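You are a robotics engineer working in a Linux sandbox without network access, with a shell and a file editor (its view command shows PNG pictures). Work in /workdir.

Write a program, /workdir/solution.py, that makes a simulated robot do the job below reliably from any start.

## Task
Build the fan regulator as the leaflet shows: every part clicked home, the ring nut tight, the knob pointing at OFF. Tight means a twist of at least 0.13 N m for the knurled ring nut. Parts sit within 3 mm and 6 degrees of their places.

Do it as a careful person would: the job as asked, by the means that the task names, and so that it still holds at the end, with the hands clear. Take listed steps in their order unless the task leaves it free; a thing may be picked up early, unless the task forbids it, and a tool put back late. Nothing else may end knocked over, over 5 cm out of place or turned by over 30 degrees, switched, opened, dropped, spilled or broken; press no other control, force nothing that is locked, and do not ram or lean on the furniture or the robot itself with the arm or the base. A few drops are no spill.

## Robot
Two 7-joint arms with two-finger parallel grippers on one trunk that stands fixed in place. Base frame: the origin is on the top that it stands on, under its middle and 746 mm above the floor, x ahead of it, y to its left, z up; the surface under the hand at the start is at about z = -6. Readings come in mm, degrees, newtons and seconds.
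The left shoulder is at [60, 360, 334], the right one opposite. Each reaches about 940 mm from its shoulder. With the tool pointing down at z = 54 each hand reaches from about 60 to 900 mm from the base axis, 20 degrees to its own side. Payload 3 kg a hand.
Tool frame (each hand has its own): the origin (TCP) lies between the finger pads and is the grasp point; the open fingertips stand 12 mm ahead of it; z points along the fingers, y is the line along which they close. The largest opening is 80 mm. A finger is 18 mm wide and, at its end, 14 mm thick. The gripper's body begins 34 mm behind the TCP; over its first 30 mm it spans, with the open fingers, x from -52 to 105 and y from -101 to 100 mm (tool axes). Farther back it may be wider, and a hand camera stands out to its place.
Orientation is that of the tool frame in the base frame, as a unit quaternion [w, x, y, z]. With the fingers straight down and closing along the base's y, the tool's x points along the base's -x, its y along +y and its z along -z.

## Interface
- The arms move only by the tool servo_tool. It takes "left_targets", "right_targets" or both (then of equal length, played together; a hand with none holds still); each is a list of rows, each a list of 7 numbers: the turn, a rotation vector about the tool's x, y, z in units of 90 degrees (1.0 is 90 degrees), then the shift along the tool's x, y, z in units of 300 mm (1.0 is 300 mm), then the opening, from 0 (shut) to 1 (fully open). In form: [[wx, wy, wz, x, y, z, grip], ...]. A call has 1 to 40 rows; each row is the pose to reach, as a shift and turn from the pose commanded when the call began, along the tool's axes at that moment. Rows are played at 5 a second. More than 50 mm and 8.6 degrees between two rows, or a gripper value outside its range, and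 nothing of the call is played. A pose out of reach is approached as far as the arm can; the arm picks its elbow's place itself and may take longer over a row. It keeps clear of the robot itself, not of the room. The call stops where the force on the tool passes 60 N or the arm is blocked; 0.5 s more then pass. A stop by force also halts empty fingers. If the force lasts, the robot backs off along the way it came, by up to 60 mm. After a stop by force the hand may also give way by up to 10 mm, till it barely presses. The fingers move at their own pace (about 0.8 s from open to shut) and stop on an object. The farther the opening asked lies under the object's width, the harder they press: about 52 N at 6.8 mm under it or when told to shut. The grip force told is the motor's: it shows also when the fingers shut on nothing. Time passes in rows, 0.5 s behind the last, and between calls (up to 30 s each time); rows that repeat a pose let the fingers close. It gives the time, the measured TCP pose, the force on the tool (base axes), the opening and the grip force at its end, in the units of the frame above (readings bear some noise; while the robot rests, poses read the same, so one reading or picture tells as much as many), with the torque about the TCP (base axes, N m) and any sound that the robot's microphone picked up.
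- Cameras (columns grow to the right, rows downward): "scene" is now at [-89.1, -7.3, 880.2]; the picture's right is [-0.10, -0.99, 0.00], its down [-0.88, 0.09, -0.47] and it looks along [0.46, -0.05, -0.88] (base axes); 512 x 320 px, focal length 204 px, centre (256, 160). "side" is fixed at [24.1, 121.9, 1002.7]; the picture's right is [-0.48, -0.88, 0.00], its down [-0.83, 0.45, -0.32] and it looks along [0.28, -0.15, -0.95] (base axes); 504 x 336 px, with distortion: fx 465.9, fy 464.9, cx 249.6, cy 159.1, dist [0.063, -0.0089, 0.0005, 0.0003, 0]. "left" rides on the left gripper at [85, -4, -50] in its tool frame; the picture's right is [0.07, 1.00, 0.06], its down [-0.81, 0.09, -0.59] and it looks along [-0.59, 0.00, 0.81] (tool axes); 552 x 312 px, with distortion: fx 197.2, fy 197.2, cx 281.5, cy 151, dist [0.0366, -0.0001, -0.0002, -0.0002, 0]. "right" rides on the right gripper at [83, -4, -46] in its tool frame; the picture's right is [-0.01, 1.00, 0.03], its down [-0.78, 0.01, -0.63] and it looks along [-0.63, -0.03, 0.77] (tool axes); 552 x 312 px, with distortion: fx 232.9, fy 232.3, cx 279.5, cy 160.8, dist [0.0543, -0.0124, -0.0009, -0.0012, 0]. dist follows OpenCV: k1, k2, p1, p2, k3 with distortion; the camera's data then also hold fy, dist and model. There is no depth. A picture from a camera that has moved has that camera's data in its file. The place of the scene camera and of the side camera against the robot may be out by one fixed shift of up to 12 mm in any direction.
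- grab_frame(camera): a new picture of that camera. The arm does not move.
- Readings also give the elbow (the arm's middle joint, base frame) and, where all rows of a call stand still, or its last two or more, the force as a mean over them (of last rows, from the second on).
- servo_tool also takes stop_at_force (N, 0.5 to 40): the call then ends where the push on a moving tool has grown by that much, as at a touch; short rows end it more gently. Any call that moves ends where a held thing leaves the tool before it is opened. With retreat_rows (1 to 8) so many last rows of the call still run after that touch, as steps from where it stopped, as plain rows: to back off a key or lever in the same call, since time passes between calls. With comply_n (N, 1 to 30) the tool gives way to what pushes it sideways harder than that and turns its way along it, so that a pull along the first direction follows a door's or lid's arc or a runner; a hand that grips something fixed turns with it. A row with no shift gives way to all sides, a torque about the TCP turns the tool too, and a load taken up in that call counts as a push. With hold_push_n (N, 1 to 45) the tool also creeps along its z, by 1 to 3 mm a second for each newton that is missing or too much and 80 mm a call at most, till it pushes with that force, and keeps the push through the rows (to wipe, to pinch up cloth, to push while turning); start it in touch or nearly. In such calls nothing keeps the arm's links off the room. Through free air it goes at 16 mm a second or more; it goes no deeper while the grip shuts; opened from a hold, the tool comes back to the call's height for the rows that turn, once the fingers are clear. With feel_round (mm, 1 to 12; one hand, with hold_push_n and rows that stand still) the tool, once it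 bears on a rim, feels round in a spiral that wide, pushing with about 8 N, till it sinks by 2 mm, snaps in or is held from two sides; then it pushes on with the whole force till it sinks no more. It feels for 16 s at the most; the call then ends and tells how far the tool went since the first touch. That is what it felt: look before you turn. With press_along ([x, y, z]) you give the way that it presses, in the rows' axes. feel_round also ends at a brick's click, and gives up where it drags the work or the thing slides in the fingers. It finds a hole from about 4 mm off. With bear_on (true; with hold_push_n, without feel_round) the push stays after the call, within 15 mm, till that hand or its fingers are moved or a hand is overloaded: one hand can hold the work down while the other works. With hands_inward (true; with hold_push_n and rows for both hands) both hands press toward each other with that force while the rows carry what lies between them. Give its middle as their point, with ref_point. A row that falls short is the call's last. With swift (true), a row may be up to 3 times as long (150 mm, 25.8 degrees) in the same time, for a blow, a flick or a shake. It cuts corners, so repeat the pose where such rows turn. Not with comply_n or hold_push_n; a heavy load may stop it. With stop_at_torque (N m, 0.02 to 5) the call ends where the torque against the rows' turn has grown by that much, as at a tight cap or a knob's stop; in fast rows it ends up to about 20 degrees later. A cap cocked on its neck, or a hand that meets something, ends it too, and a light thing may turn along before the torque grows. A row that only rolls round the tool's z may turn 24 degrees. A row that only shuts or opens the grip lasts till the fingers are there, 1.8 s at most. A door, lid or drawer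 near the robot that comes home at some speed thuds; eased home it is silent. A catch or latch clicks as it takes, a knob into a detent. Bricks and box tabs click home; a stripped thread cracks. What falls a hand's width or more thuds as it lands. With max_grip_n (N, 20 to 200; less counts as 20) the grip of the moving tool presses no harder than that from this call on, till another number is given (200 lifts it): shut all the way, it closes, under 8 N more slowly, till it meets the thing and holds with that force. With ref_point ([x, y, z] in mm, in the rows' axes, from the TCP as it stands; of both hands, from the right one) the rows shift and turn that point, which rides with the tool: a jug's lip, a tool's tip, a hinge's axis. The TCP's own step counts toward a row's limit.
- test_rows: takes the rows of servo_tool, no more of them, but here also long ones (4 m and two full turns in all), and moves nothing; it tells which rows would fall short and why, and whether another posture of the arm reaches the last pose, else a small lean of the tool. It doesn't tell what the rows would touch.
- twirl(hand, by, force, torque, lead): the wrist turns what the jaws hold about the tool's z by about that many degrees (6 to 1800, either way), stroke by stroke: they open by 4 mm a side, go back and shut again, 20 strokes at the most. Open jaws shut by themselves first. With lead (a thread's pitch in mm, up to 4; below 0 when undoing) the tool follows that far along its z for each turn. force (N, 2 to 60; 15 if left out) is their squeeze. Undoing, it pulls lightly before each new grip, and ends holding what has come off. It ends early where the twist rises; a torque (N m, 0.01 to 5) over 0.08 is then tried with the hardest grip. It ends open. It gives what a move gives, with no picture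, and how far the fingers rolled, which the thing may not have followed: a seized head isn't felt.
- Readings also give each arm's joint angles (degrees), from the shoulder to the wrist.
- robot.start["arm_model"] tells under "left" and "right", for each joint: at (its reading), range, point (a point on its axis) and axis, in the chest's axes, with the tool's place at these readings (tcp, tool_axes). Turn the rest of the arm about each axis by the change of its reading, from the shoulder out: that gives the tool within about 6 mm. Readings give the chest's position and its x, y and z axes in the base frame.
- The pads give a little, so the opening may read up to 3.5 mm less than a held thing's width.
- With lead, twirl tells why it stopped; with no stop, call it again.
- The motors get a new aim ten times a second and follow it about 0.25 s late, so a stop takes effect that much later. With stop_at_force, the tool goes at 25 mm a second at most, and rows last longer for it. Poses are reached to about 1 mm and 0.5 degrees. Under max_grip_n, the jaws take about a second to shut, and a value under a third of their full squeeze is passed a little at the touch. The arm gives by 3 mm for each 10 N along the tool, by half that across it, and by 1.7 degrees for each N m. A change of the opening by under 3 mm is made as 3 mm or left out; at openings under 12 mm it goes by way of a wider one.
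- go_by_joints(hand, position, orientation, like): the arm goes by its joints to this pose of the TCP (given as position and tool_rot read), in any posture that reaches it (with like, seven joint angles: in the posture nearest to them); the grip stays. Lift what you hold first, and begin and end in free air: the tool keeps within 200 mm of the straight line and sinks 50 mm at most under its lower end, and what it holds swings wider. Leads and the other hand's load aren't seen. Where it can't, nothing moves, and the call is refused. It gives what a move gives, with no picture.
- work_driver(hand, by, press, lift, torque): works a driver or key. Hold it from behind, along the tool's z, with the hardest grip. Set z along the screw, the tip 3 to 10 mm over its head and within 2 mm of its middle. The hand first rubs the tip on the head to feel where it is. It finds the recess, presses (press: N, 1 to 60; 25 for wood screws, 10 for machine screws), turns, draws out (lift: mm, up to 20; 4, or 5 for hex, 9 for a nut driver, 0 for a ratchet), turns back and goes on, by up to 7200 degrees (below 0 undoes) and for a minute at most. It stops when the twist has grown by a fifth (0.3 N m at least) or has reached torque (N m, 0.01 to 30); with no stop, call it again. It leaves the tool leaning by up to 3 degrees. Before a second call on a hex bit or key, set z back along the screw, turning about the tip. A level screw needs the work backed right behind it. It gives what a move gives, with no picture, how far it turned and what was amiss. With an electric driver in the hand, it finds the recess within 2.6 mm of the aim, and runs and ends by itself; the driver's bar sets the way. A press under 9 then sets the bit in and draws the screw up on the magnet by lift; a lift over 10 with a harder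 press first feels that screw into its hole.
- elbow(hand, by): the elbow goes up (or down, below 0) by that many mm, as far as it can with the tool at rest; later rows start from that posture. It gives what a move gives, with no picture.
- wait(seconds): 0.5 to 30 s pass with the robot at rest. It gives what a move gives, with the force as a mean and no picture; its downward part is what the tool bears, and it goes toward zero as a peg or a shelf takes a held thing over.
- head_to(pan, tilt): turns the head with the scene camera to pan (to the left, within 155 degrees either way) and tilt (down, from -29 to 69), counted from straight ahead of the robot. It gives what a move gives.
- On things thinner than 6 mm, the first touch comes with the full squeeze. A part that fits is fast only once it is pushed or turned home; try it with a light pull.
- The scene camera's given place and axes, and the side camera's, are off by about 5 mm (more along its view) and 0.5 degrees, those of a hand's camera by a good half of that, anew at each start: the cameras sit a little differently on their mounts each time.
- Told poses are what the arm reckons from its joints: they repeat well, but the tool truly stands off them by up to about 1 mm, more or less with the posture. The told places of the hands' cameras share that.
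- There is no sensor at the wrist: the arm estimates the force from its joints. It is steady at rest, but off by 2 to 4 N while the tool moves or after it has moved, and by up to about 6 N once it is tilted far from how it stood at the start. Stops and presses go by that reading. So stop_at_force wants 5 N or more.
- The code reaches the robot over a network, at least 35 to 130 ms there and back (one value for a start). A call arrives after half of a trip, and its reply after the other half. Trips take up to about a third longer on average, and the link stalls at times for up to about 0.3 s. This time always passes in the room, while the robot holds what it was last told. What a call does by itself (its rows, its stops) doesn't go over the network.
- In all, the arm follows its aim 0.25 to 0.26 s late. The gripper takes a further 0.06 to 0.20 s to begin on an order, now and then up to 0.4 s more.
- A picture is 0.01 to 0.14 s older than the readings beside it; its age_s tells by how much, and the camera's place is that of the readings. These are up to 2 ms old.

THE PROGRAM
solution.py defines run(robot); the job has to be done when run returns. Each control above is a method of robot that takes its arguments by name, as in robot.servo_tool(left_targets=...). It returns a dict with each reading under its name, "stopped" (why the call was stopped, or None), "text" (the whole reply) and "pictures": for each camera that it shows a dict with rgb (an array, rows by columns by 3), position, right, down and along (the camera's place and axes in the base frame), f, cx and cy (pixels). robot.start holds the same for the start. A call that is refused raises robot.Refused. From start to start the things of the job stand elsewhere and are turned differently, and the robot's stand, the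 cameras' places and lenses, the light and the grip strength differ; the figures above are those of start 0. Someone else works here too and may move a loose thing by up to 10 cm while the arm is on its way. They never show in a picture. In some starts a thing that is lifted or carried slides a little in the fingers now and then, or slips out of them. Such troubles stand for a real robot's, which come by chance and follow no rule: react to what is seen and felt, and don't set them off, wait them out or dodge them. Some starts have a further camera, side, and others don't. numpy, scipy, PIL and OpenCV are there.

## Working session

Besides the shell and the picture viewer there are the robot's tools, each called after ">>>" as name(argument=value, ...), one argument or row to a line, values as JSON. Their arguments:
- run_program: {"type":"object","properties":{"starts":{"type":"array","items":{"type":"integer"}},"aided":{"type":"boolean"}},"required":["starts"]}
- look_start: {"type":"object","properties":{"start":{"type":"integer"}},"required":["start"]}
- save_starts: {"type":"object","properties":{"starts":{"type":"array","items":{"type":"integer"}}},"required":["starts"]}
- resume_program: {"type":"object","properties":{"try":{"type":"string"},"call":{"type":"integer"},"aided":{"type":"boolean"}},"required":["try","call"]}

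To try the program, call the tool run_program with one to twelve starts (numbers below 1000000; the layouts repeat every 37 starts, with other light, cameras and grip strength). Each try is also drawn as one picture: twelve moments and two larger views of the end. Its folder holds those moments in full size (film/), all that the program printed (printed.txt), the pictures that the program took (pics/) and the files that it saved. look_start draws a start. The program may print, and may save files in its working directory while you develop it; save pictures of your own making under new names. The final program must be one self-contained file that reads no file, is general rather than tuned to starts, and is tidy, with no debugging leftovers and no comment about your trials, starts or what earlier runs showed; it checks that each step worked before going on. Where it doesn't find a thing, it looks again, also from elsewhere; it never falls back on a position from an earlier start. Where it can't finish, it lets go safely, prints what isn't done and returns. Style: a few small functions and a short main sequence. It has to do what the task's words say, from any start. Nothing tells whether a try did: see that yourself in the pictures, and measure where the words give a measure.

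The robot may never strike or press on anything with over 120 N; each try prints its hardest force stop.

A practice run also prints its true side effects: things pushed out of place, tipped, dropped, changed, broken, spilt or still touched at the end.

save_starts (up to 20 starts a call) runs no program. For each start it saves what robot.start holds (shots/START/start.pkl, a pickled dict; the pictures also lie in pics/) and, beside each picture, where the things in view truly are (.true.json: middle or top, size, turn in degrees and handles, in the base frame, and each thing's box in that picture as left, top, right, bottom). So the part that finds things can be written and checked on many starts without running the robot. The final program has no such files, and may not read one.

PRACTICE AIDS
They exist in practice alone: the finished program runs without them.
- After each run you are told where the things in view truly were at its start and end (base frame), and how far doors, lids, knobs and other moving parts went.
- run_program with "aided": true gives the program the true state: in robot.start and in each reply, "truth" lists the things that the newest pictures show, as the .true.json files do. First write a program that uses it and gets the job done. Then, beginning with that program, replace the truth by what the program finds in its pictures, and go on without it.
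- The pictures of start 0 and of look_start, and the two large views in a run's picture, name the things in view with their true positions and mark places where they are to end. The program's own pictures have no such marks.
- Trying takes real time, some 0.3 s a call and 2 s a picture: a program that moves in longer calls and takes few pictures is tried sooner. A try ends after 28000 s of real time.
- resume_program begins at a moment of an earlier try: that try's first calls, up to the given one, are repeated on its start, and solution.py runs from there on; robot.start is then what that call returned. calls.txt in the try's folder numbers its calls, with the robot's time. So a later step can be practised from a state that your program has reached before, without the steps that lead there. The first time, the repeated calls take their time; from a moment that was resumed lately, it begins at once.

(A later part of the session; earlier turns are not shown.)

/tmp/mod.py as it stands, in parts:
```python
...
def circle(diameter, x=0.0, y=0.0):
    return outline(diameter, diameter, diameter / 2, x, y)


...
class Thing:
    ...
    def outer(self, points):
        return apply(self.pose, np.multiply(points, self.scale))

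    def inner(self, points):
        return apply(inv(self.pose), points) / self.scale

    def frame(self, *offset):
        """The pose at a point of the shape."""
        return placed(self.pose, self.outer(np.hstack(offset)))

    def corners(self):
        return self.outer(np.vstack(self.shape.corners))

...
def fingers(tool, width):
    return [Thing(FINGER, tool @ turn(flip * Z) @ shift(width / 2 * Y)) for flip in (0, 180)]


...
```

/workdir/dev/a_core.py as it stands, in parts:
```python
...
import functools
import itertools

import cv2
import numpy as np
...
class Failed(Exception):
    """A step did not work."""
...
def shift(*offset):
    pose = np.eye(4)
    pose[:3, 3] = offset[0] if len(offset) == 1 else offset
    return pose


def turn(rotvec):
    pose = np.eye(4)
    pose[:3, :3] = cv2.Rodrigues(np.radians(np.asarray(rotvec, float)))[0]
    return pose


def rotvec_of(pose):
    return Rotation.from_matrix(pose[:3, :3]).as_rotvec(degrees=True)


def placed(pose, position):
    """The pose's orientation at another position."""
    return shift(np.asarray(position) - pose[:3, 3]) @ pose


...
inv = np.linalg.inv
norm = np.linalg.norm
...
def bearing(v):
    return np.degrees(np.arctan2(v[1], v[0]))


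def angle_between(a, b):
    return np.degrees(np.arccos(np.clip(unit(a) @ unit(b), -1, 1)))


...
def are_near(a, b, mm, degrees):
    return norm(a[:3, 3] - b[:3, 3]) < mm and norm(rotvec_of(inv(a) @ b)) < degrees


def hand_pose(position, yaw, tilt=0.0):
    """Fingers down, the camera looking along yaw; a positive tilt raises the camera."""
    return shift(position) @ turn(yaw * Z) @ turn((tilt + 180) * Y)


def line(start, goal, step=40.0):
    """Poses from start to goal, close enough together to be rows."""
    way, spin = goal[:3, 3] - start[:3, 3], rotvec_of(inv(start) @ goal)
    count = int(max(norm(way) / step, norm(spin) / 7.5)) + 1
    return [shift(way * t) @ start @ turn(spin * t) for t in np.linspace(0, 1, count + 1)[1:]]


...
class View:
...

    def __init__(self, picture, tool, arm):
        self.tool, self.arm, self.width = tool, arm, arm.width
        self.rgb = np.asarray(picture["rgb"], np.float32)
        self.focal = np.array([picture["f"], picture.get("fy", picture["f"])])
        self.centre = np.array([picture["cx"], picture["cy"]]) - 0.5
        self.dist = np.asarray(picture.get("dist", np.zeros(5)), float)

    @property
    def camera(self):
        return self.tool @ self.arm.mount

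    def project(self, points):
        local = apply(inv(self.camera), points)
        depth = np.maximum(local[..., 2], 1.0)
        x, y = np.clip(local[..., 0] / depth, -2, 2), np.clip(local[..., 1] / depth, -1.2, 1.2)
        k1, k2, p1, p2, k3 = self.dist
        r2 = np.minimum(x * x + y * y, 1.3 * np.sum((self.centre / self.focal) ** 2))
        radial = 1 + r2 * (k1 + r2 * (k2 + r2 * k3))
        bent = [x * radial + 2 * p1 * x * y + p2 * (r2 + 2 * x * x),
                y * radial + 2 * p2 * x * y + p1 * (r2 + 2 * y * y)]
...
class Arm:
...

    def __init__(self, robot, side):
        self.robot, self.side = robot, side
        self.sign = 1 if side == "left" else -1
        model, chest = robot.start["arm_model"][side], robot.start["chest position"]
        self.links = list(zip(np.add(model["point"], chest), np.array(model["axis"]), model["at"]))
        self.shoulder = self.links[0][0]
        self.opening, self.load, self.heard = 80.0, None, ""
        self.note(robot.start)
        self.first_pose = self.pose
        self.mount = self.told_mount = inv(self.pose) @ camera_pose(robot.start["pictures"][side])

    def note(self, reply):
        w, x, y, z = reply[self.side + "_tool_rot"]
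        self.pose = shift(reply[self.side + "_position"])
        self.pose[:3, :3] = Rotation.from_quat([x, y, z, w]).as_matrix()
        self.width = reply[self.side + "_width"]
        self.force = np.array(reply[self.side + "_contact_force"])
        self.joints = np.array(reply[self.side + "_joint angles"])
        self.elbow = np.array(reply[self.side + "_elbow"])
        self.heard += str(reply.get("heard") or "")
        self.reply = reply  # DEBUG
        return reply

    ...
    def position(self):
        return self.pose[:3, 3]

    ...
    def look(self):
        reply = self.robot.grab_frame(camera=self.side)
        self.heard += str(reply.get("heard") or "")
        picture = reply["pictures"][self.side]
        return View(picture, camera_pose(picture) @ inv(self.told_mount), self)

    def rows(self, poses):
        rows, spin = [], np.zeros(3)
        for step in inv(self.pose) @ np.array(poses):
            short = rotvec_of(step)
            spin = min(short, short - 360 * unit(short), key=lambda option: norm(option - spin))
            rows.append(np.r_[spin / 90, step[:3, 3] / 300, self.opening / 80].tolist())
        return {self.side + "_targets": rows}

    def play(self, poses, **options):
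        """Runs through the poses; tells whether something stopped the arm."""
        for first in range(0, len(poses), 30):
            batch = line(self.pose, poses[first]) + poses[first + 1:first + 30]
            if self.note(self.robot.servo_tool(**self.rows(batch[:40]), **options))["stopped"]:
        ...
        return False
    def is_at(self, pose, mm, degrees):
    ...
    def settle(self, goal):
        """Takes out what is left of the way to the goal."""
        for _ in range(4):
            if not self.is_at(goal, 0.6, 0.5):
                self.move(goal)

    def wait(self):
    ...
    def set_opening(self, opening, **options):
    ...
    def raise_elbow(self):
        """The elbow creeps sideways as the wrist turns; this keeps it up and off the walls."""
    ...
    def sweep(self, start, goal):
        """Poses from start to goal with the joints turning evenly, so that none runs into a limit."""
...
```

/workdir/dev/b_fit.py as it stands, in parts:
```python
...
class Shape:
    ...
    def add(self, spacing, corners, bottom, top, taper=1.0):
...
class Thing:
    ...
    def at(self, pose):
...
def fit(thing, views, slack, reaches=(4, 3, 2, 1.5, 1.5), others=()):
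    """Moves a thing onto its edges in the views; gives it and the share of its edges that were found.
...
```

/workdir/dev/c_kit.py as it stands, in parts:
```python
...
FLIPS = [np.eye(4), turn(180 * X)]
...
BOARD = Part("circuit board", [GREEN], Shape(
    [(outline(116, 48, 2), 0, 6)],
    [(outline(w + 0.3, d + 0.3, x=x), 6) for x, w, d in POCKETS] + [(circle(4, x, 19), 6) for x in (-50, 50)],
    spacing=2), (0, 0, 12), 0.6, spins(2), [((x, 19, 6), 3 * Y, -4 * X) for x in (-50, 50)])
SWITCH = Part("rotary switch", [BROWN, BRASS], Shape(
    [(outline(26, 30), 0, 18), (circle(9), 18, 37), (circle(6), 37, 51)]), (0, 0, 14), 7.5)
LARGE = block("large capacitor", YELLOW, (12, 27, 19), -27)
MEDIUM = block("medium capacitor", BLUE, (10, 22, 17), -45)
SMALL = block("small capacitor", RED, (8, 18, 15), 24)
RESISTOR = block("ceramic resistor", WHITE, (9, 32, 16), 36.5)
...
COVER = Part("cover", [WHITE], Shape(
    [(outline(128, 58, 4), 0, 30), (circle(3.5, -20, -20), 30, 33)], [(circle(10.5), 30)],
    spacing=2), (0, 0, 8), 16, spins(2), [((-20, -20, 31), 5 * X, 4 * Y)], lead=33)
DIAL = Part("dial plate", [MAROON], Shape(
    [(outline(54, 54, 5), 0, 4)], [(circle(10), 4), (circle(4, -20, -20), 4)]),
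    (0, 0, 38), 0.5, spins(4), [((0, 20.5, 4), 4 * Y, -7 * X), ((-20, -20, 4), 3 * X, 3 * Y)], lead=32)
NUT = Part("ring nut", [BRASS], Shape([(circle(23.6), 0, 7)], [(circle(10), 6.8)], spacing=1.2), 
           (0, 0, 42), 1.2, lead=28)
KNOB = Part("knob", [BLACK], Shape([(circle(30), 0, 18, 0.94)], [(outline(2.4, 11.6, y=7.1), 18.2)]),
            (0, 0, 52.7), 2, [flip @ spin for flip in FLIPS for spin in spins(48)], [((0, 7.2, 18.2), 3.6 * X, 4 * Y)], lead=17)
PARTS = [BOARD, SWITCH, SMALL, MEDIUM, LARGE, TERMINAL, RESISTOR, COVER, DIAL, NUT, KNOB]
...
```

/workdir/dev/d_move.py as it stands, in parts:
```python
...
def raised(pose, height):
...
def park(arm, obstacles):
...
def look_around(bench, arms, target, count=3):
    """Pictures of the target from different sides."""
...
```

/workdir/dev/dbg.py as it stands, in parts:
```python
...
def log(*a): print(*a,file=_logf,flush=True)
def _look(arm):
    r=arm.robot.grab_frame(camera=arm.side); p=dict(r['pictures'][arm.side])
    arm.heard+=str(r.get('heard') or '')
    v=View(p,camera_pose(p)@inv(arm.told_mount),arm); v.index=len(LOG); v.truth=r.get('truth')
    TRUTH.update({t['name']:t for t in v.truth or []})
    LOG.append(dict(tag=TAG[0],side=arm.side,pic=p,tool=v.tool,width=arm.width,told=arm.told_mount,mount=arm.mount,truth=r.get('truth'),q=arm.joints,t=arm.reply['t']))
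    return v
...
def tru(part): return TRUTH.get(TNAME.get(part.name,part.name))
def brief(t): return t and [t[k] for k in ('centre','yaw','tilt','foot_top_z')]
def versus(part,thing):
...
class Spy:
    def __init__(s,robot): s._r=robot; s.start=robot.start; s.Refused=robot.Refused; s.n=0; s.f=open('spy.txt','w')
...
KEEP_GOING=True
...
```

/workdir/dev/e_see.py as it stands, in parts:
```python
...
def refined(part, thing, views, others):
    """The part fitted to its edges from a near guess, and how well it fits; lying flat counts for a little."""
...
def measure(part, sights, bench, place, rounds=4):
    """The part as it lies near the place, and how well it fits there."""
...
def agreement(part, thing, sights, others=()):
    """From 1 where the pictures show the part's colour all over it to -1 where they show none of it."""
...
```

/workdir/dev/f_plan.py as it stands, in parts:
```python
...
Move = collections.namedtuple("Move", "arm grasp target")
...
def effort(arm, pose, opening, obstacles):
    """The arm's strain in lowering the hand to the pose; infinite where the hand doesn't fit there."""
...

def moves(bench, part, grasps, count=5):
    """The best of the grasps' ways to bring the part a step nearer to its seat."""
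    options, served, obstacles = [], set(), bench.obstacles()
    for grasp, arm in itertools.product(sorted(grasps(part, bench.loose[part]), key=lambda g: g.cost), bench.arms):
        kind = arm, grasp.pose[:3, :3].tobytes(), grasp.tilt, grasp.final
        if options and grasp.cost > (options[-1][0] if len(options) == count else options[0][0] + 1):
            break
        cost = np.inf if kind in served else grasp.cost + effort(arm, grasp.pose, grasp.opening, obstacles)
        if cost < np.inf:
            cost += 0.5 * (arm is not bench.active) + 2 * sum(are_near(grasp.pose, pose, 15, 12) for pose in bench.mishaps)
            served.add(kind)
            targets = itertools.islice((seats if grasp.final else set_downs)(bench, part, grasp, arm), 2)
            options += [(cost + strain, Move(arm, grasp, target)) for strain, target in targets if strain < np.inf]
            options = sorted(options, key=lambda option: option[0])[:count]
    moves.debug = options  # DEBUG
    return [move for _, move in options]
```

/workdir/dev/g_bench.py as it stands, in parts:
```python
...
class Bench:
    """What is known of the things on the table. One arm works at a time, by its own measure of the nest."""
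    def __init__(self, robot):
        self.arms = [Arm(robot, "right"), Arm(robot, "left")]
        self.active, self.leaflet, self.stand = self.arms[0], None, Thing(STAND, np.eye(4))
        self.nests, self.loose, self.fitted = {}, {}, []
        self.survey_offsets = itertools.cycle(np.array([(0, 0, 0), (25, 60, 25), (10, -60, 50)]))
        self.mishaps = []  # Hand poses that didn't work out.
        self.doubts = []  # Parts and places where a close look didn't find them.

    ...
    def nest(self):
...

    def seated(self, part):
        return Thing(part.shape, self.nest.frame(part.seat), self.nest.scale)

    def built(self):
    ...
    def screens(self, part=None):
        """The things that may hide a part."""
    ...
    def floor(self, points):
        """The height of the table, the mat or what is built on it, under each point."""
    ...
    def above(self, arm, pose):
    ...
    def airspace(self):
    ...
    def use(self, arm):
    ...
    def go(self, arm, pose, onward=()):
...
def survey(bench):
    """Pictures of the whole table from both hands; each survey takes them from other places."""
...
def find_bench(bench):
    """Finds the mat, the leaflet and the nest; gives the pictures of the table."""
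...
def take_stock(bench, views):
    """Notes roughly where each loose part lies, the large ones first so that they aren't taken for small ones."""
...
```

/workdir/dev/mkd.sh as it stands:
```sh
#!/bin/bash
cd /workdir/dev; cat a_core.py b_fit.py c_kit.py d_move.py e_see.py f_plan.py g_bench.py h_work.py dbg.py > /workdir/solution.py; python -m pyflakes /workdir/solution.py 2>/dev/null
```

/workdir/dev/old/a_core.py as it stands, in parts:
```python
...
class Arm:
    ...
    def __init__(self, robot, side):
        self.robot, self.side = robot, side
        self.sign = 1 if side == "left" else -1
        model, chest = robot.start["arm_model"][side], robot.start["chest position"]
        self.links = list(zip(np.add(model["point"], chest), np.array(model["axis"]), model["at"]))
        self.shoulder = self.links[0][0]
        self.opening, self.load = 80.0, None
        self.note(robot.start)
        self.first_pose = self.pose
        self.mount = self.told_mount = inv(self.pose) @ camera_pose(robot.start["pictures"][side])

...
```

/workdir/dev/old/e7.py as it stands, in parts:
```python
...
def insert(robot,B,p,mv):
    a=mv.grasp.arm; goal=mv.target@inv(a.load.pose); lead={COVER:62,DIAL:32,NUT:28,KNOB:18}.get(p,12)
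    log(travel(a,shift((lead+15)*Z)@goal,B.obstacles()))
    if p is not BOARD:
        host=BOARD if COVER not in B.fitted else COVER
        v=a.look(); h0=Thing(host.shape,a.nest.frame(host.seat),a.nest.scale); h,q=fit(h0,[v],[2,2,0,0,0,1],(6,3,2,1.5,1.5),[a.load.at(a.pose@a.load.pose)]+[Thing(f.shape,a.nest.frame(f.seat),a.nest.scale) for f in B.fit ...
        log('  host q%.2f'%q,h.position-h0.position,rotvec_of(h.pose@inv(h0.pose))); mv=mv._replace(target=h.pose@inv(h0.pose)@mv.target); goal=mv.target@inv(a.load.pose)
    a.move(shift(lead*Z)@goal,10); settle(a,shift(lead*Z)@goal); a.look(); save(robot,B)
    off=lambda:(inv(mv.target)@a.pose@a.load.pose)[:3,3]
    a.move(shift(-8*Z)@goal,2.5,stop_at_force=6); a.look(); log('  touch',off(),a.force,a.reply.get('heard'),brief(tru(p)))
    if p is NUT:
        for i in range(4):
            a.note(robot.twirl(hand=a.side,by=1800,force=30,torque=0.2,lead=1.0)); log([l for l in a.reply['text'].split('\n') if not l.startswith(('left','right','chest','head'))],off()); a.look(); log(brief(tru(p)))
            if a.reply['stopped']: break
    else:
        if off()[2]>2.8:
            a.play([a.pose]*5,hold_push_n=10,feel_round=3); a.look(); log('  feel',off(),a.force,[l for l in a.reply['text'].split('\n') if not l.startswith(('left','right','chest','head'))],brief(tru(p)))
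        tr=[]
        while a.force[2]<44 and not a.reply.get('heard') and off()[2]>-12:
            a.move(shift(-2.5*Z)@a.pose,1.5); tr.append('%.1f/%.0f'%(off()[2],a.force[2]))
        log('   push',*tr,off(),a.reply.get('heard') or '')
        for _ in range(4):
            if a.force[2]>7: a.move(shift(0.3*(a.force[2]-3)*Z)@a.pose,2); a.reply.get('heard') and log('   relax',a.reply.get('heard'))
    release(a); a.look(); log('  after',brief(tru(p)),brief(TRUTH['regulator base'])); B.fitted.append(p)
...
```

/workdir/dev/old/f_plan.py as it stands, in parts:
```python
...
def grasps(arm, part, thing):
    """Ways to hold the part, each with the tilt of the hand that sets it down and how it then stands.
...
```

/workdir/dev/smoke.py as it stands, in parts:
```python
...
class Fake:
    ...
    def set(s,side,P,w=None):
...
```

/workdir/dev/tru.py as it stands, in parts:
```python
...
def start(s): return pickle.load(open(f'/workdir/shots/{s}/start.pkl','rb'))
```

```bash
cd /workdir/dev && cp h_work.py old/h_work1.py && cp f_plan.py old/f_plan1.py && python - <<'E'
def sub(fn,a,b):
    s=open(fn).read(); assert s.count(a)==1,(fn,a,s.count(a)); open(fn,'w').write(s.replace(a,b))
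sub('a_core.py','''def line(start, goal, step=40.0):
    """Poses from start to goal, close enough together to be rows."""
    way, spin = goal[:3, 3] - start[:3, 3], rotvec_of(inv(start) @ goal)
    count = int(max(norm(way) / step, norm(spin) / 7.5)) + 1
    return [shift(way * t) @ start @ turn(spin * t) for t in np.linspace(0, 1, count + 1)[1:]]
''','''def line(start, goal, step=40.0, share=1.0):
    """Poses from start to goal, or over a share of that way, close enough together to be rows."""
    way, spin = goal[:3, 3] - start[:3, 3], rotvec_of(inv(start) @ goal)
    count = int(max(norm(way) / step, norm(spin) / 7.5)) + 1
    return [shift(way * t) @ start @ turn(spin * t) for t in np.linspace(0, share, count + 1)[1:]]
''')
sub('a_core.py','''        """Takes out what is left of the way to the goal."""
        for _ in range(4):
            if not self.is_at(goal, 0.6, 0.5):
                self.move(goal)
''','''        """Takes out what is left of the way to the goal, bit by bit because short moves overshoot."""
        for _ in range(4):
            if not self.is_at(goal, 0.5, 0.5):
                self.play(line(self.pose, goal, share=0.6))
''')
sub('a_core.py','''    def __init__(self, robot, side):
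        self.robot, self.side = robot, side
''','''    def __init__(self, robot, side, sounds):
        self.robot, self.side, self.sounds = robot, side, sounds
''')
sub('a_core.py','''self.opening, self.load, self.heard = 80.0, None, ""''','''self.opening, self.load = 80.0, None''')
sub('a_core.py','''        self.heard += str(reply.get("heard") or "")
        self.reply''','''        self.sounds += re.findall(r"\\w+", str(reply.get("heard") or ""))
        self.reply''')
sub('a_core.py','''    @property
    def clicked(self):
        return self.heard.rfind("snap") > self.heard.rfind("pop")

''','')
sub('a_core.py','''        self.heard += str(reply.get("heard") or "")
        picture''','''        picture''')
sub('a_core.py','import itertools\n','import itertools\nimport re\n')
sub('dbg.py',"    arm.heard+=str(r.get('heard') or '')\n","    if r.get('heard'): log('HEARD IN LOOK',r['heard'])\n")
sub('c_kit.py','(12, 27, 19)','(11.6, 26.6, 19)'); sub('c_kit.py','(10, 22, 17)','(9.6, 21.6, 17)'); sub('c_kit.py','(8, 18, 15)','(7.6, 17.6, 15)')
sub('c_kit.py','(0, 0, 38), 0.5','(0, 0, 38.6), 0.5'); sub('c_kit.py','(0, 0, 42), 1.2','(0, 0, 43), 1.2'); sub('c_kit.py','(0, 0, 8), 16','(0, 0, 8.3), 16')
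sub('g_bench.py','''        self.arms = [Arm(robot, "right"), Arm(robot, "left")]
''','''        self.sounds = []  # What was heard since work on the present part began.
        self.arms = [Arm(robot, side, self.sounds) for side in ("right", "left")]
''')
sub('g_bench.py','''self.mishaps = []  # Hand poses that didn't work out.''','''self.mishaps = []  # Moves that didn't work out.''')
sub('g_bench.py','''    def seated(self, part):''','''    @property
    def clicked(self):
        return self.sounds.count("snap") > self.sounds.count("pop")

    def seated(self, part):''')
s=open('f_plan.py').read()
s=s[:s.index('def moves(')]+'''def reluctance(bench, arm, pose):
    """What it costs to change arms, and to come in a way that didn't work out before."""
    tried = [move.grasp.pose for move in bench.mishaps if move.arm is arm and are_near(move.grasp.pose, pose, 25, 181)]
    return 0.5 * (arm is not bench.active) + sum(
        are_near(old, pose, 15, 12) + 0.7 * (angle_between(old[:3, 2], pose[:3, 2]) < 8) for old in tried)


def best_move(bench, part, grasps):
    """The best of the grasps' ways to bring the part a step nearer to its seat, or None."""
    choice, least, served, obstacles = None, np.inf, set(), bench.obstacles()
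    for grasp, arm in itertools.product(sorted(grasps(part, bench.loose[part]), key=lambda g: g.cost), bench.arms):
        kind = arm, grasp.pose[:3, :3].tobytes(), grasp.tilt, grasp.final
        if kind in served or grasp.cost > least:
            continue
        cost = grasp.cost + effort(arm, grasp.pose, grasp.opening, obstacles)
        cost += reluctance(bench, arm, grasp.pose) if cost < least else 0
        if cost < least:
            served.add(kind)
            for strain, target in itertools.islice((seats if grasp.final else set_downs)(bench, part, grasp, arm), 2):
                if cost + strain < least:
                    choice, least = Move(arm, grasp, target), cost + strain
    return choice
'''
open('f_plan.py','w').write(s)
E
cat > h_work.py <<'E'


# ---------------------------------------------------------------- picking up and setting down

def locate(bench, part):
    """Measures the part from close by, if it can with the arm that is likely to take it."""
    place, rough = bench.loose[part].outer(part.middle), best_move(bench, part, easy_grasps)
    bench.use(rough.arm if rough else bench.active)
    sights = bench.sights(look_around(bench, bench.arms, place))
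    thing, quality = measure(part, sights, bench, place)
    log(" locate", [s.view.arm.side[0] + str(s.view.index) for s in sights][::2], "q%.2f a%.2f" % (quality, agreement(part, thing, sights, bench.screens(part)) if thing else 0), versus(part, thing))  # DEBUG
    doubts = sum(doubted is part for doubted, _ in bench.doubts)
    if quality < max(0.36 - 0.04 * doubts, 0.2) or agreement(part, thing, sights, bench.screens(part)) < -0.2:
        bench.doubts.append((part, place))
        raise Failed(f"the {part.name} is not where it seemed to be")
    if part is NUT and thing.pose[2, 2] < 0:
        thing = thing.at(thing.frame(2 * part.middle) @ FLIPS[1])
    rim = thing.outer(part.shape.edges[:, :3])
    gap = (rim[:, 2] - bench.floor(rim)).min()
    bench.loose[part] = thing.at(shift(-gap * Z) @ thing.pose) if abs(gap) < 2.5 else thing


def lower(arm, pose, tolerance):
    """Moves straight to the pose and stops at a touch, which may come early by the tolerance."""
    if not arm.move(pose, 8, stop_at_force=8) and arm.is_at(pose, 4, 4):
        arm.settle(pose)
    if not arm.is_at(pose, tolerance, 4):
        log("   lower stopped", arm.position - pose[:3, 3], arm.force, arm.reply["stopped"], arm.look().index)  # DEBUG
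        raise Failed("the hand met something on its way down")


def rise(bench, arm):
    arm.move(raised(arm.pose, bench.above(arm, arm.pose)[2, 3]), 15)


def check_grip(arm, grasp):
    if not -4.5 < arm.width - grasp.width < (2 if grasp.final else 12):
        raise Failed(f"the hand holds {arm.width:.0f} mm instead of {grasp.width:.0f} mm")


def reach_for(bench, part):
    """Brings a hand over the part for the best move that its arm can follow, and gives that move."""
    for _ in range(15):
        move = best_move(bench, part, easy_grasps) or best_move(bench, part, awkward_grasps)
        if not move:
            break
        move.arm.opening = move.grasp.opening
        if bench.go(move.arm, bench.above(move.arm, move.grasp.pose), [move.grasp.pose]):
            return move
        bench.mishaps.append(move)
    raise Failed(f"no way to take the {part.name} was found")


def pick_up(bench, part, arm, grasp):
    lower(arm, grasp.pose, 3)
    arm.set_opening(0)
    held = inv(arm.pose) @ grasp.pose @ grasp.held
    arm.load = bench.loose[part].at(placed(grasp.held, [held[0, 3], grasp.held[1, 3], held[2, 3]]))
    log(" picked", arm.side, "tilt %.0f->%.0f cost %.1f" % (angle_between(arm.pose[:3, 2], -Z), grasp.tilt, grasp.cost), "FINAL" * int(grasp.final), "w %.1f/%.1f" % (arm.width, grasp.width), "t%d" % arm.reply["t"], "call", arm.robot.n)  # DEBUG
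    check_grip(arm, grasp)


def let_go(bench, arm):
    arm.set_opening(arm.width + 9)
    arm.load = None
    rise(bench, arm)


def carry(bench, arm, pose):
    """Lifts the load and takes it to above the pose."""
    rise(bench, arm)
    if not bench.go(arm, bench.above(arm, pose), [pose]):
        raise Failed("the part can't be carried there")


def put_down(bench, part, arm, pose):
    """Sets the held part down with the hand at this pose, or as near it as the part lets it come."""
    carry(bench, arm, pose)
    lower(arm, pose, 14)
    bench.loose[part] = arm.load.at(arm.pose @ arm.load.pose)
    if norm(arm.position - pose[:3, 3]) > 1 or arm.width < 3: log("  put down", arm.position - pose[:3, 3], arm.force, arm.width)  # DEBUG
    let_go(bench, arm)


def recover(bench, part, move):
    """Empties the hand after a mishap: the part goes back where it lay, or else down where it is."""
    arm = bench.active
    try:
        if arm.load and arm.width > 3 and not bench.clicked and not arm.is_at(move.grasp.pose, 5, 181):
            put_down(bench, part, arm, move.grasp.pose)
    except Failed:
        arm.move(shift((bench.floor(arm.position) - arm.position[2]) * Z) @ arm.pose, 8, stop_at_force=8)
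    if arm.load:
        let_go(bench, arm)
    rise(bench, arm)


# ---------------------------------------------------------------- seating

# Where a part is offered, from the middle of its seat outward, till it goes in.
OFFERS = np.vstack([np.zeros((2, 2)), circle(2.2)[[0, 12, 4, 16, 8, 20]], circle(4.4)[::2]])


def refit(thing, views, slack, others=()):
    """The thing fitted where it should be, or farther off if it fits clearly better there; and how well."""
    near, far = (fit(thing, views, slack, (*first, 3, 2, 1.5, 1.5), others) for first in [(), (14, 7)])
    refit.debug = "q%.2f/%.2f" % (near[1], far[1])  # DEBUG
    return far if far[1] > near[1] + 0.1 else near


def follow_load(arm, part, view):
    """Measures how far the part has slid down in the fingers."""
    in_hand = copy.copy(view)
    in_hand.tool = np.eye(4)
    load, quality = refit(arm.load, [in_hand], [0.3, 0.1, 3, 0.3, 3, 4] if part is KNOB else [0.1, 0.1, 3, 0.2, 0.3, 0.2])
    log("  load", view.index, refit.debug, load.outer(part.middle) - arm.load.outer(part.middle), rotvec_of(load.pose @ inv(arm.load.pose)).round(1), versus(part, load.at(view.tool @ load.pose)))  # DEBUG
    if quality < 0.3:
        raise Failed(f"the {part.name} has slipped")
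    arm.load = load


def follow_nest(bench, views, least=0.0):
    """Corrects the nest's place by the largest part on it, if that has moved by at least so much."""
    hosts = [bench.seated(part) for part in (COVER, BOARD) if part in bench.fitted] + [bench.nest]
    host, load = hosts[0], bench.active.load
    others = [thing for thing in bench.built() if thing.corners()[:, 2].max() > host.corners()[:, 2].max()]
    found, quality = refit(host, views, [3, 3, 1, 0, 0, 1], others + ([load.at(views[0].tool @ load.pose)] if load else []))
    found = placed(found.pose, [*found.position[:2], host.position[2]])
    log("  host", len(views), refit.debug, (found[:2, 3] - host.position[:2]).round(1), rotvec_of(found @ inv(host.pose))[2:].round(1))  # DEBUG
    if quality > 0.45 and not are_near(found, host.pose, least, least):
        bench.nests = {arm: nest.at(found @ inv(host.pose) @ nest.pose) for arm, nest in bench.nests.items()}


def insert(bench, part, move):
    """Lowers the part into its seat; where it lands on the rim, lifts it and offers it a little aside."""
    def hand(*offset):
        return bench.nest.pose @ shift(*offset) @ seat @ inv(arm.load.pose)

    arm, seat, height = move.arm, inv(bench.nest.pose) @ move.target, part.lead
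    carry(bench, arm, hand(0, 0, 0))
    check_grip(arm, move.grasp)
    view = arm.look()
    follow_load(arm, part, view)
    follow_nest(bench, [view], least=1.5)
    for x, y in OFFERS:
        lower(arm, hand(x, y, height), 4)
        arm.move(hand(x, y, -8), 2.5, stop_at_force=6)
        check_grip(arm, move.grasp)
        height = arm.position[2] - hand(0, 0, 0)[2, 3]
        log("  touch", (inv(bench.nest.pose) @ arm.pose @ arm.load.pose - seat)[:3, 3].round(1), arm.force, *bench.sounds, arm.look().index, versus(part, bench.seated(part)))  # DEBUG
        if bench.clicked or height < (13 if part is NUT else 2.2):
            return
        arm.move(shift(3 * Z) @ arm.pose)
        height += 2.5
    raise Failed(f"the {part.name} does not go into its seat")


def press(bench, arm, force):
    """Pushes down till the part clicks or the force is reached, then eases off."""
    trace = []  # DEBUG
    for _ in range(14):
        if bench.clicked or arm.force[2] > force or arm.move(shift(-2.5 * Z) @ arm.pose, 1.5):
            break
        trace.append("%.1f/%.0f" % (arm.position[2], arm.force[2]))  # DEBUG
    for _ in range(4):
        if arm.force[2] > 7:
            arm.move(shift(0.3 * (arm.force[2] - 3) * Z) @ arm.pose, 2)
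    log("  press", *trace[:1], *trace[-2:], *bench.sounds or ["NO CLICK"])  # DEBUG


def press_with_fingertips(bench, part, arm, hand):
    """Presses on the part's top, the fingers astride the switch's shaft where that stands through it."""
    top = hand_pose(bench.seated(part).outer(2 * part.middle), bearing(-hand[:3, 0]))
    arm.opening = 15 if part in (BOARD, SWITCH, COVER) else 0
    if bench.go(arm, bench.above(arm, top)):
        lower(arm, shift(18 * Z) @ top, 3)
        arm.move(top, 2.5, stop_at_force=6)
        press(bench, arm, 46)
        rise(bench, arm)


def screw_on(arm):
    """Turns the nut till it has withstood about twice the twist asked for, twice in a row."""
    stops = 0
    for _ in range(10):
        arm.raise_elbow()
        reply = arm.note(arm.robot.twirl(hand=arm.side, by=900, force=30, torque=0.25, lead=1.5 * arm.load.scale))
        log("  twirl", reply.get("fingers rolled"), (reply["stopped"] or "")[-30:], arm.position[2], arm.force, arm.joints[2], *arm.sounds, arm.look().index, brief(tru(NUT)))  # DEBUG
        stops = stops + 1 if "torque asked for" in (reply["stopped"] or "") else 0
        if stops > 1 and reply["fingers rolled"] < 90:
            return True
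    return False


def inspect(bench, part):
    """Measures the nest and the part on it from several sides; gives the part's pose against its seat."""
    views = look_around(bench, [bench.active], bench.seated(part).outer(2 * part.middle))
    if not views:
        raise Failed(f"the {part.name} can't be seen")
    if part not in (BOARD, COVER):
        follow_nest(bench, views)
    found, quality = refit(bench.loose[part], views, [1, 1, 3, 2, 2, 5], bench.built())
    if part is KNOB:
        found, quality = refined(part, found, views, bench.built())
    log("  inspect", views[0].index, refit.debug, (found.position - bench.seated(part).position).round(1), rotvec_of(inv(bench.nest.pose) @ found.pose).round(1), *bench.sounds, versus(part, found))  # DEBUG
    bench.loose[part] = found
    return views, quality


def sits_right(bench, part):
    """Whether the part was measured in its seat, and pointing the right way where that matters."""
    off = inv(bench.seated(part).pose) @ bench.loose[part].pose
    return (norm(off[:3, 3]) < 2.5 and angle_between(off[:3, 2], Z) < 5
            and (part not in (DIAL, KNOB) or abs(bearing(off[:3, 0])) < 3))


def mount(bench, part, move):
    """Seats the held part and makes it fast. A nut or knob that is on the shaft already is only turned."""
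    arm = move.arm
    if part.round and norm(bench.nest.inner(bench.loose[part].position)[:2]) < 3:
        arm.play(arm.sweep(arm.pose, placed(move.target @ inv(arm.load.pose), arm.position)))
    else:
        insert(bench, part, move)
    tight = screw_on(arm) if part is NUT else press(bench, arm, 20 if part is DIAL else 46)
    hand, bench.loose[part] = arm.pose, bench.seated(part)
    let_go(bench, arm)
    views, quality = inspect(bench, part)
    seated = quality > 0.3 and sits_right(bench, part)
    if seated and part not in (NUT, DIAL) and not bench.clicked:
        press_with_fingertips(bench, part, arm, hand)
    if {DIAL: seated, NUT: seated and tight, KNOB: seated and bench.clicked}.get(part, bench.clicked):
        del bench.loose[part]
        bench.fitted.append(part)
        if part in (BOARD, COVER):
            follow_nest(bench, views)
    log("  FITTED" if part in bench.fitted else "  NOT FITTED", "seated" if seated else "UNSEATED")  # DEBUG


# ---------------------------------------------------------------- the job

STEPS = 12  # How often a part may be taken up, to stand it up, to seat it or after a mishap.


def advance(bench, part):
    """Finds the part and takes it one step nearer to its seat."""
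    move = None
    try:
        if part not in bench.loose:
            follow_nest(bench, look_around(bench, [bench.active], bench.nest.outer(20 * Z)))
            take_stock(bench, survey(bench))
        if part not in bench.loose:
            raise Failed(f"the {part.name} is not in sight")
        locate(bench, part)
        move = reach_for(bench, part)
        pick_up(bench, part, move.arm, move.grasp)
        if move.grasp.final:
            mount(bench, part, move)
        else:
            put_down(bench, part, move.arm, move.target @ inv(move.arm.load.pose))
    except Failed as failure:
        print(f"Looking again: {failure}.")
        log(" FAILED", failure, "t%d" % bench.active.reply["t"], "call", bench.active.robot.n, *bench.sounds)  # DEBUG
        recover(bench, part, move)
        bench.mishaps += [move] if move else []
        bench.loose.pop(part, None)


def build(bench):
    for arm in bench.arms:
        arm.move(raised(arm.pose, 350))
        park(arm, [])
    take_stock(bench, find_bench(bench))
    for part in PARTS:
        TAG[0] = part.name; log(part.name, "t%d" % bench.active.reply["t"], "call", bench.active.robot.n)  # DEBUG
        bench.sounds.clear()
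        for _ in range(STEPS):
            if part not in bench.fitted:
                advance(bench, part)
        if part not in bench.fitted and KEEP_GOING: log("GAVE UP", part.name); continue  # DEBUG
        if part not in bench.fitted:
            raise Failed(f"the {part.name} could not be fitted")


def run(robot):
    bench = Bench(robot)
    try:
        build(bench)
    except (Failed, robot.Refused) as failure:
        print(f"Stopped: {failure}. Not fitted:", ", ".join(part.name for part in PARTS if part not in bench.fitted))
    park(bench.active, bench.airspace())
E
./mkd.sh; cat smoke.py fake.py p5.py; grep -c . /workdir/solution.py; python -m pyflakes --version
```

```text
"""kinematic stand-in for the robot, to catch coding errors"""
import sys,os,copy
sys.path.insert(0,'/workdir/dev')
from util import *
import tru as TR
from scipy.spatial.transform import Rotation as Ro
K=module('a_core.py')
class Fake:
    class Refused(Exception): pass
    def __init__(s,n):
        s.start=TR.start(n); s.start['truth']=list(TR.truth(n).values()); s.r=dict(s.start)
        s.a={k:K.Arm(s,k) for k in ('left','right')}
    def set(s,side,P,w=None):
        s.a[side].pose=P; x,y,z,ww=Ro.from_matrix(P[:3,:3]).as_quat(); s.r=dict(s.r)
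        s.r[side+'_position']=P[:3,3].round(2).tolist(); s.r[side+'_tool_rot']=[ww,x,y,z]; q=s.a[side].posture(P)
        if q is not None: s.r[side+'_joint angles']=q.tolist()
        if w is not None: s.r[side+'_width']=w
        return s.r
    def servo_tool(s,**kw):
        side='left' if 'left_targets' in kw else 'right'; rows=np.array(kw[side+'_targets']); P0=s.a[side].pose; last=P0
        assert 1<=len(rows)<=40
        for r in rows:
            P=P0@K.shift(r[3:6]*300)@K.turn(r[:3]*90); d=np.linalg.inv(last)@P; last=P
            assert np.linalg.norm(d[:3,3])<50 and np.linalg.norm(K.rotvec_of(d))<8.6,(d,)
        s.r['t']+=len(rows)*.2+.5
        return s.set(side,P,rows[-1,6]*80)
    def test_rows(s,**kw): return dict(text='every row is in reach')
    def grab_frame(s,camera):
        p=dict(s.start['pictures'][camera]); C=s.a[camera].pose@s.a[camera].mount
        p.update(position=C[:3,3],right=C[:3,0],down=C[:3,1],along=C[:3,2]); return dict(pictures={camera:p},truth=s.start['truth'])
    def __getattr__(s,n): return lambda **kw: s.r
if __name__=='__main__':
    n=int(sys.argv[1]); os.makedirs(f'/tmp/smoke_start{n}',exist_ok=True); os.chdir(f'/tmp/smoke_start{n}')
    m={}; exec(compile(open('/workdir/solution.py').read(),'/workdir/solution.py','exec'),m); m['fit']=lambda th,*a,**k:(th,0.9); m['run'](Fake(n)); os.system('tail -n %s log.txt'%(sys.argv[2:] or [8])[0])
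from util import *
import tru as TR
def arms_of(M,s=3):
    r=types.SimpleNamespace(start=TR.start(s))
    return M.Arm(r,'left'),M.Arm(r,'right')
from p1 import *
for n,name in eval(sys.argv[1]):
    B=bench(n,-1 if n%2 else 1); p=getattr(M,name)
    for o in PARTS[:PARTS.index(p)]: B.loose.pop(o,0); B.fitted.append(o)
    c=B.loose[p].outer(p.middle); nv=[sum(is_clear(hand_points(a,o[1],80),B.obstacles(),10) for o in viewpoints(a,c,B.ceiling(c))) for a in B.arms]
    print(n,name,nv,chain(B,p),flush=True)
1250
python3.13: No module named pyflakes
```

```bash
cd /workdir/dev && sed -i 's/circle(2.2)\[\[0, 12, 4, 16, 8, 20\]\], circle(4.4)\[::2\]/circle(2.2)[[0, 6, 2, 8, 4, 10]], circle(4.4)/' h_work.py && cat > undef.py <<'E'
import ast,builtins,symtable,sys,re
src=open(sys.argv[1]).read(); top=symtable.symtable(src,'f','exec')
known={s.get_name() for s in top.get_symbols() if s.is_assigned() or s.is_imported() or s.is_namespace()}|set(dir(builtins))
def walk(t):
    for s in t.get_symbols():
        if s.is_global() and s.get_name() not in known: print('undefined',s.get_name(),'in',t.get_name())
    for c in t.get_children(): walk(c)
walk(top)
for n in ast.walk(ast.parse(src)):
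    if isinstance(n,(ast.FunctionDef,ast.ClassDef)) and len(re.findall(r'\b%s\b'%n.name,src))<2: print('unused',n.name)
for n in known-set(dir(builtins)):
    if len(re.findall(r'\b%s\b'%n,src))<2: print('unused',n)
E
sed -i 's#python -m pyflakes /workdir/solution.py 2>/dev/null#python undef.py /workdir/solution.py#' mkd.sh; ./mkd.sh
```

```text
unused __getattr__
unused os
```

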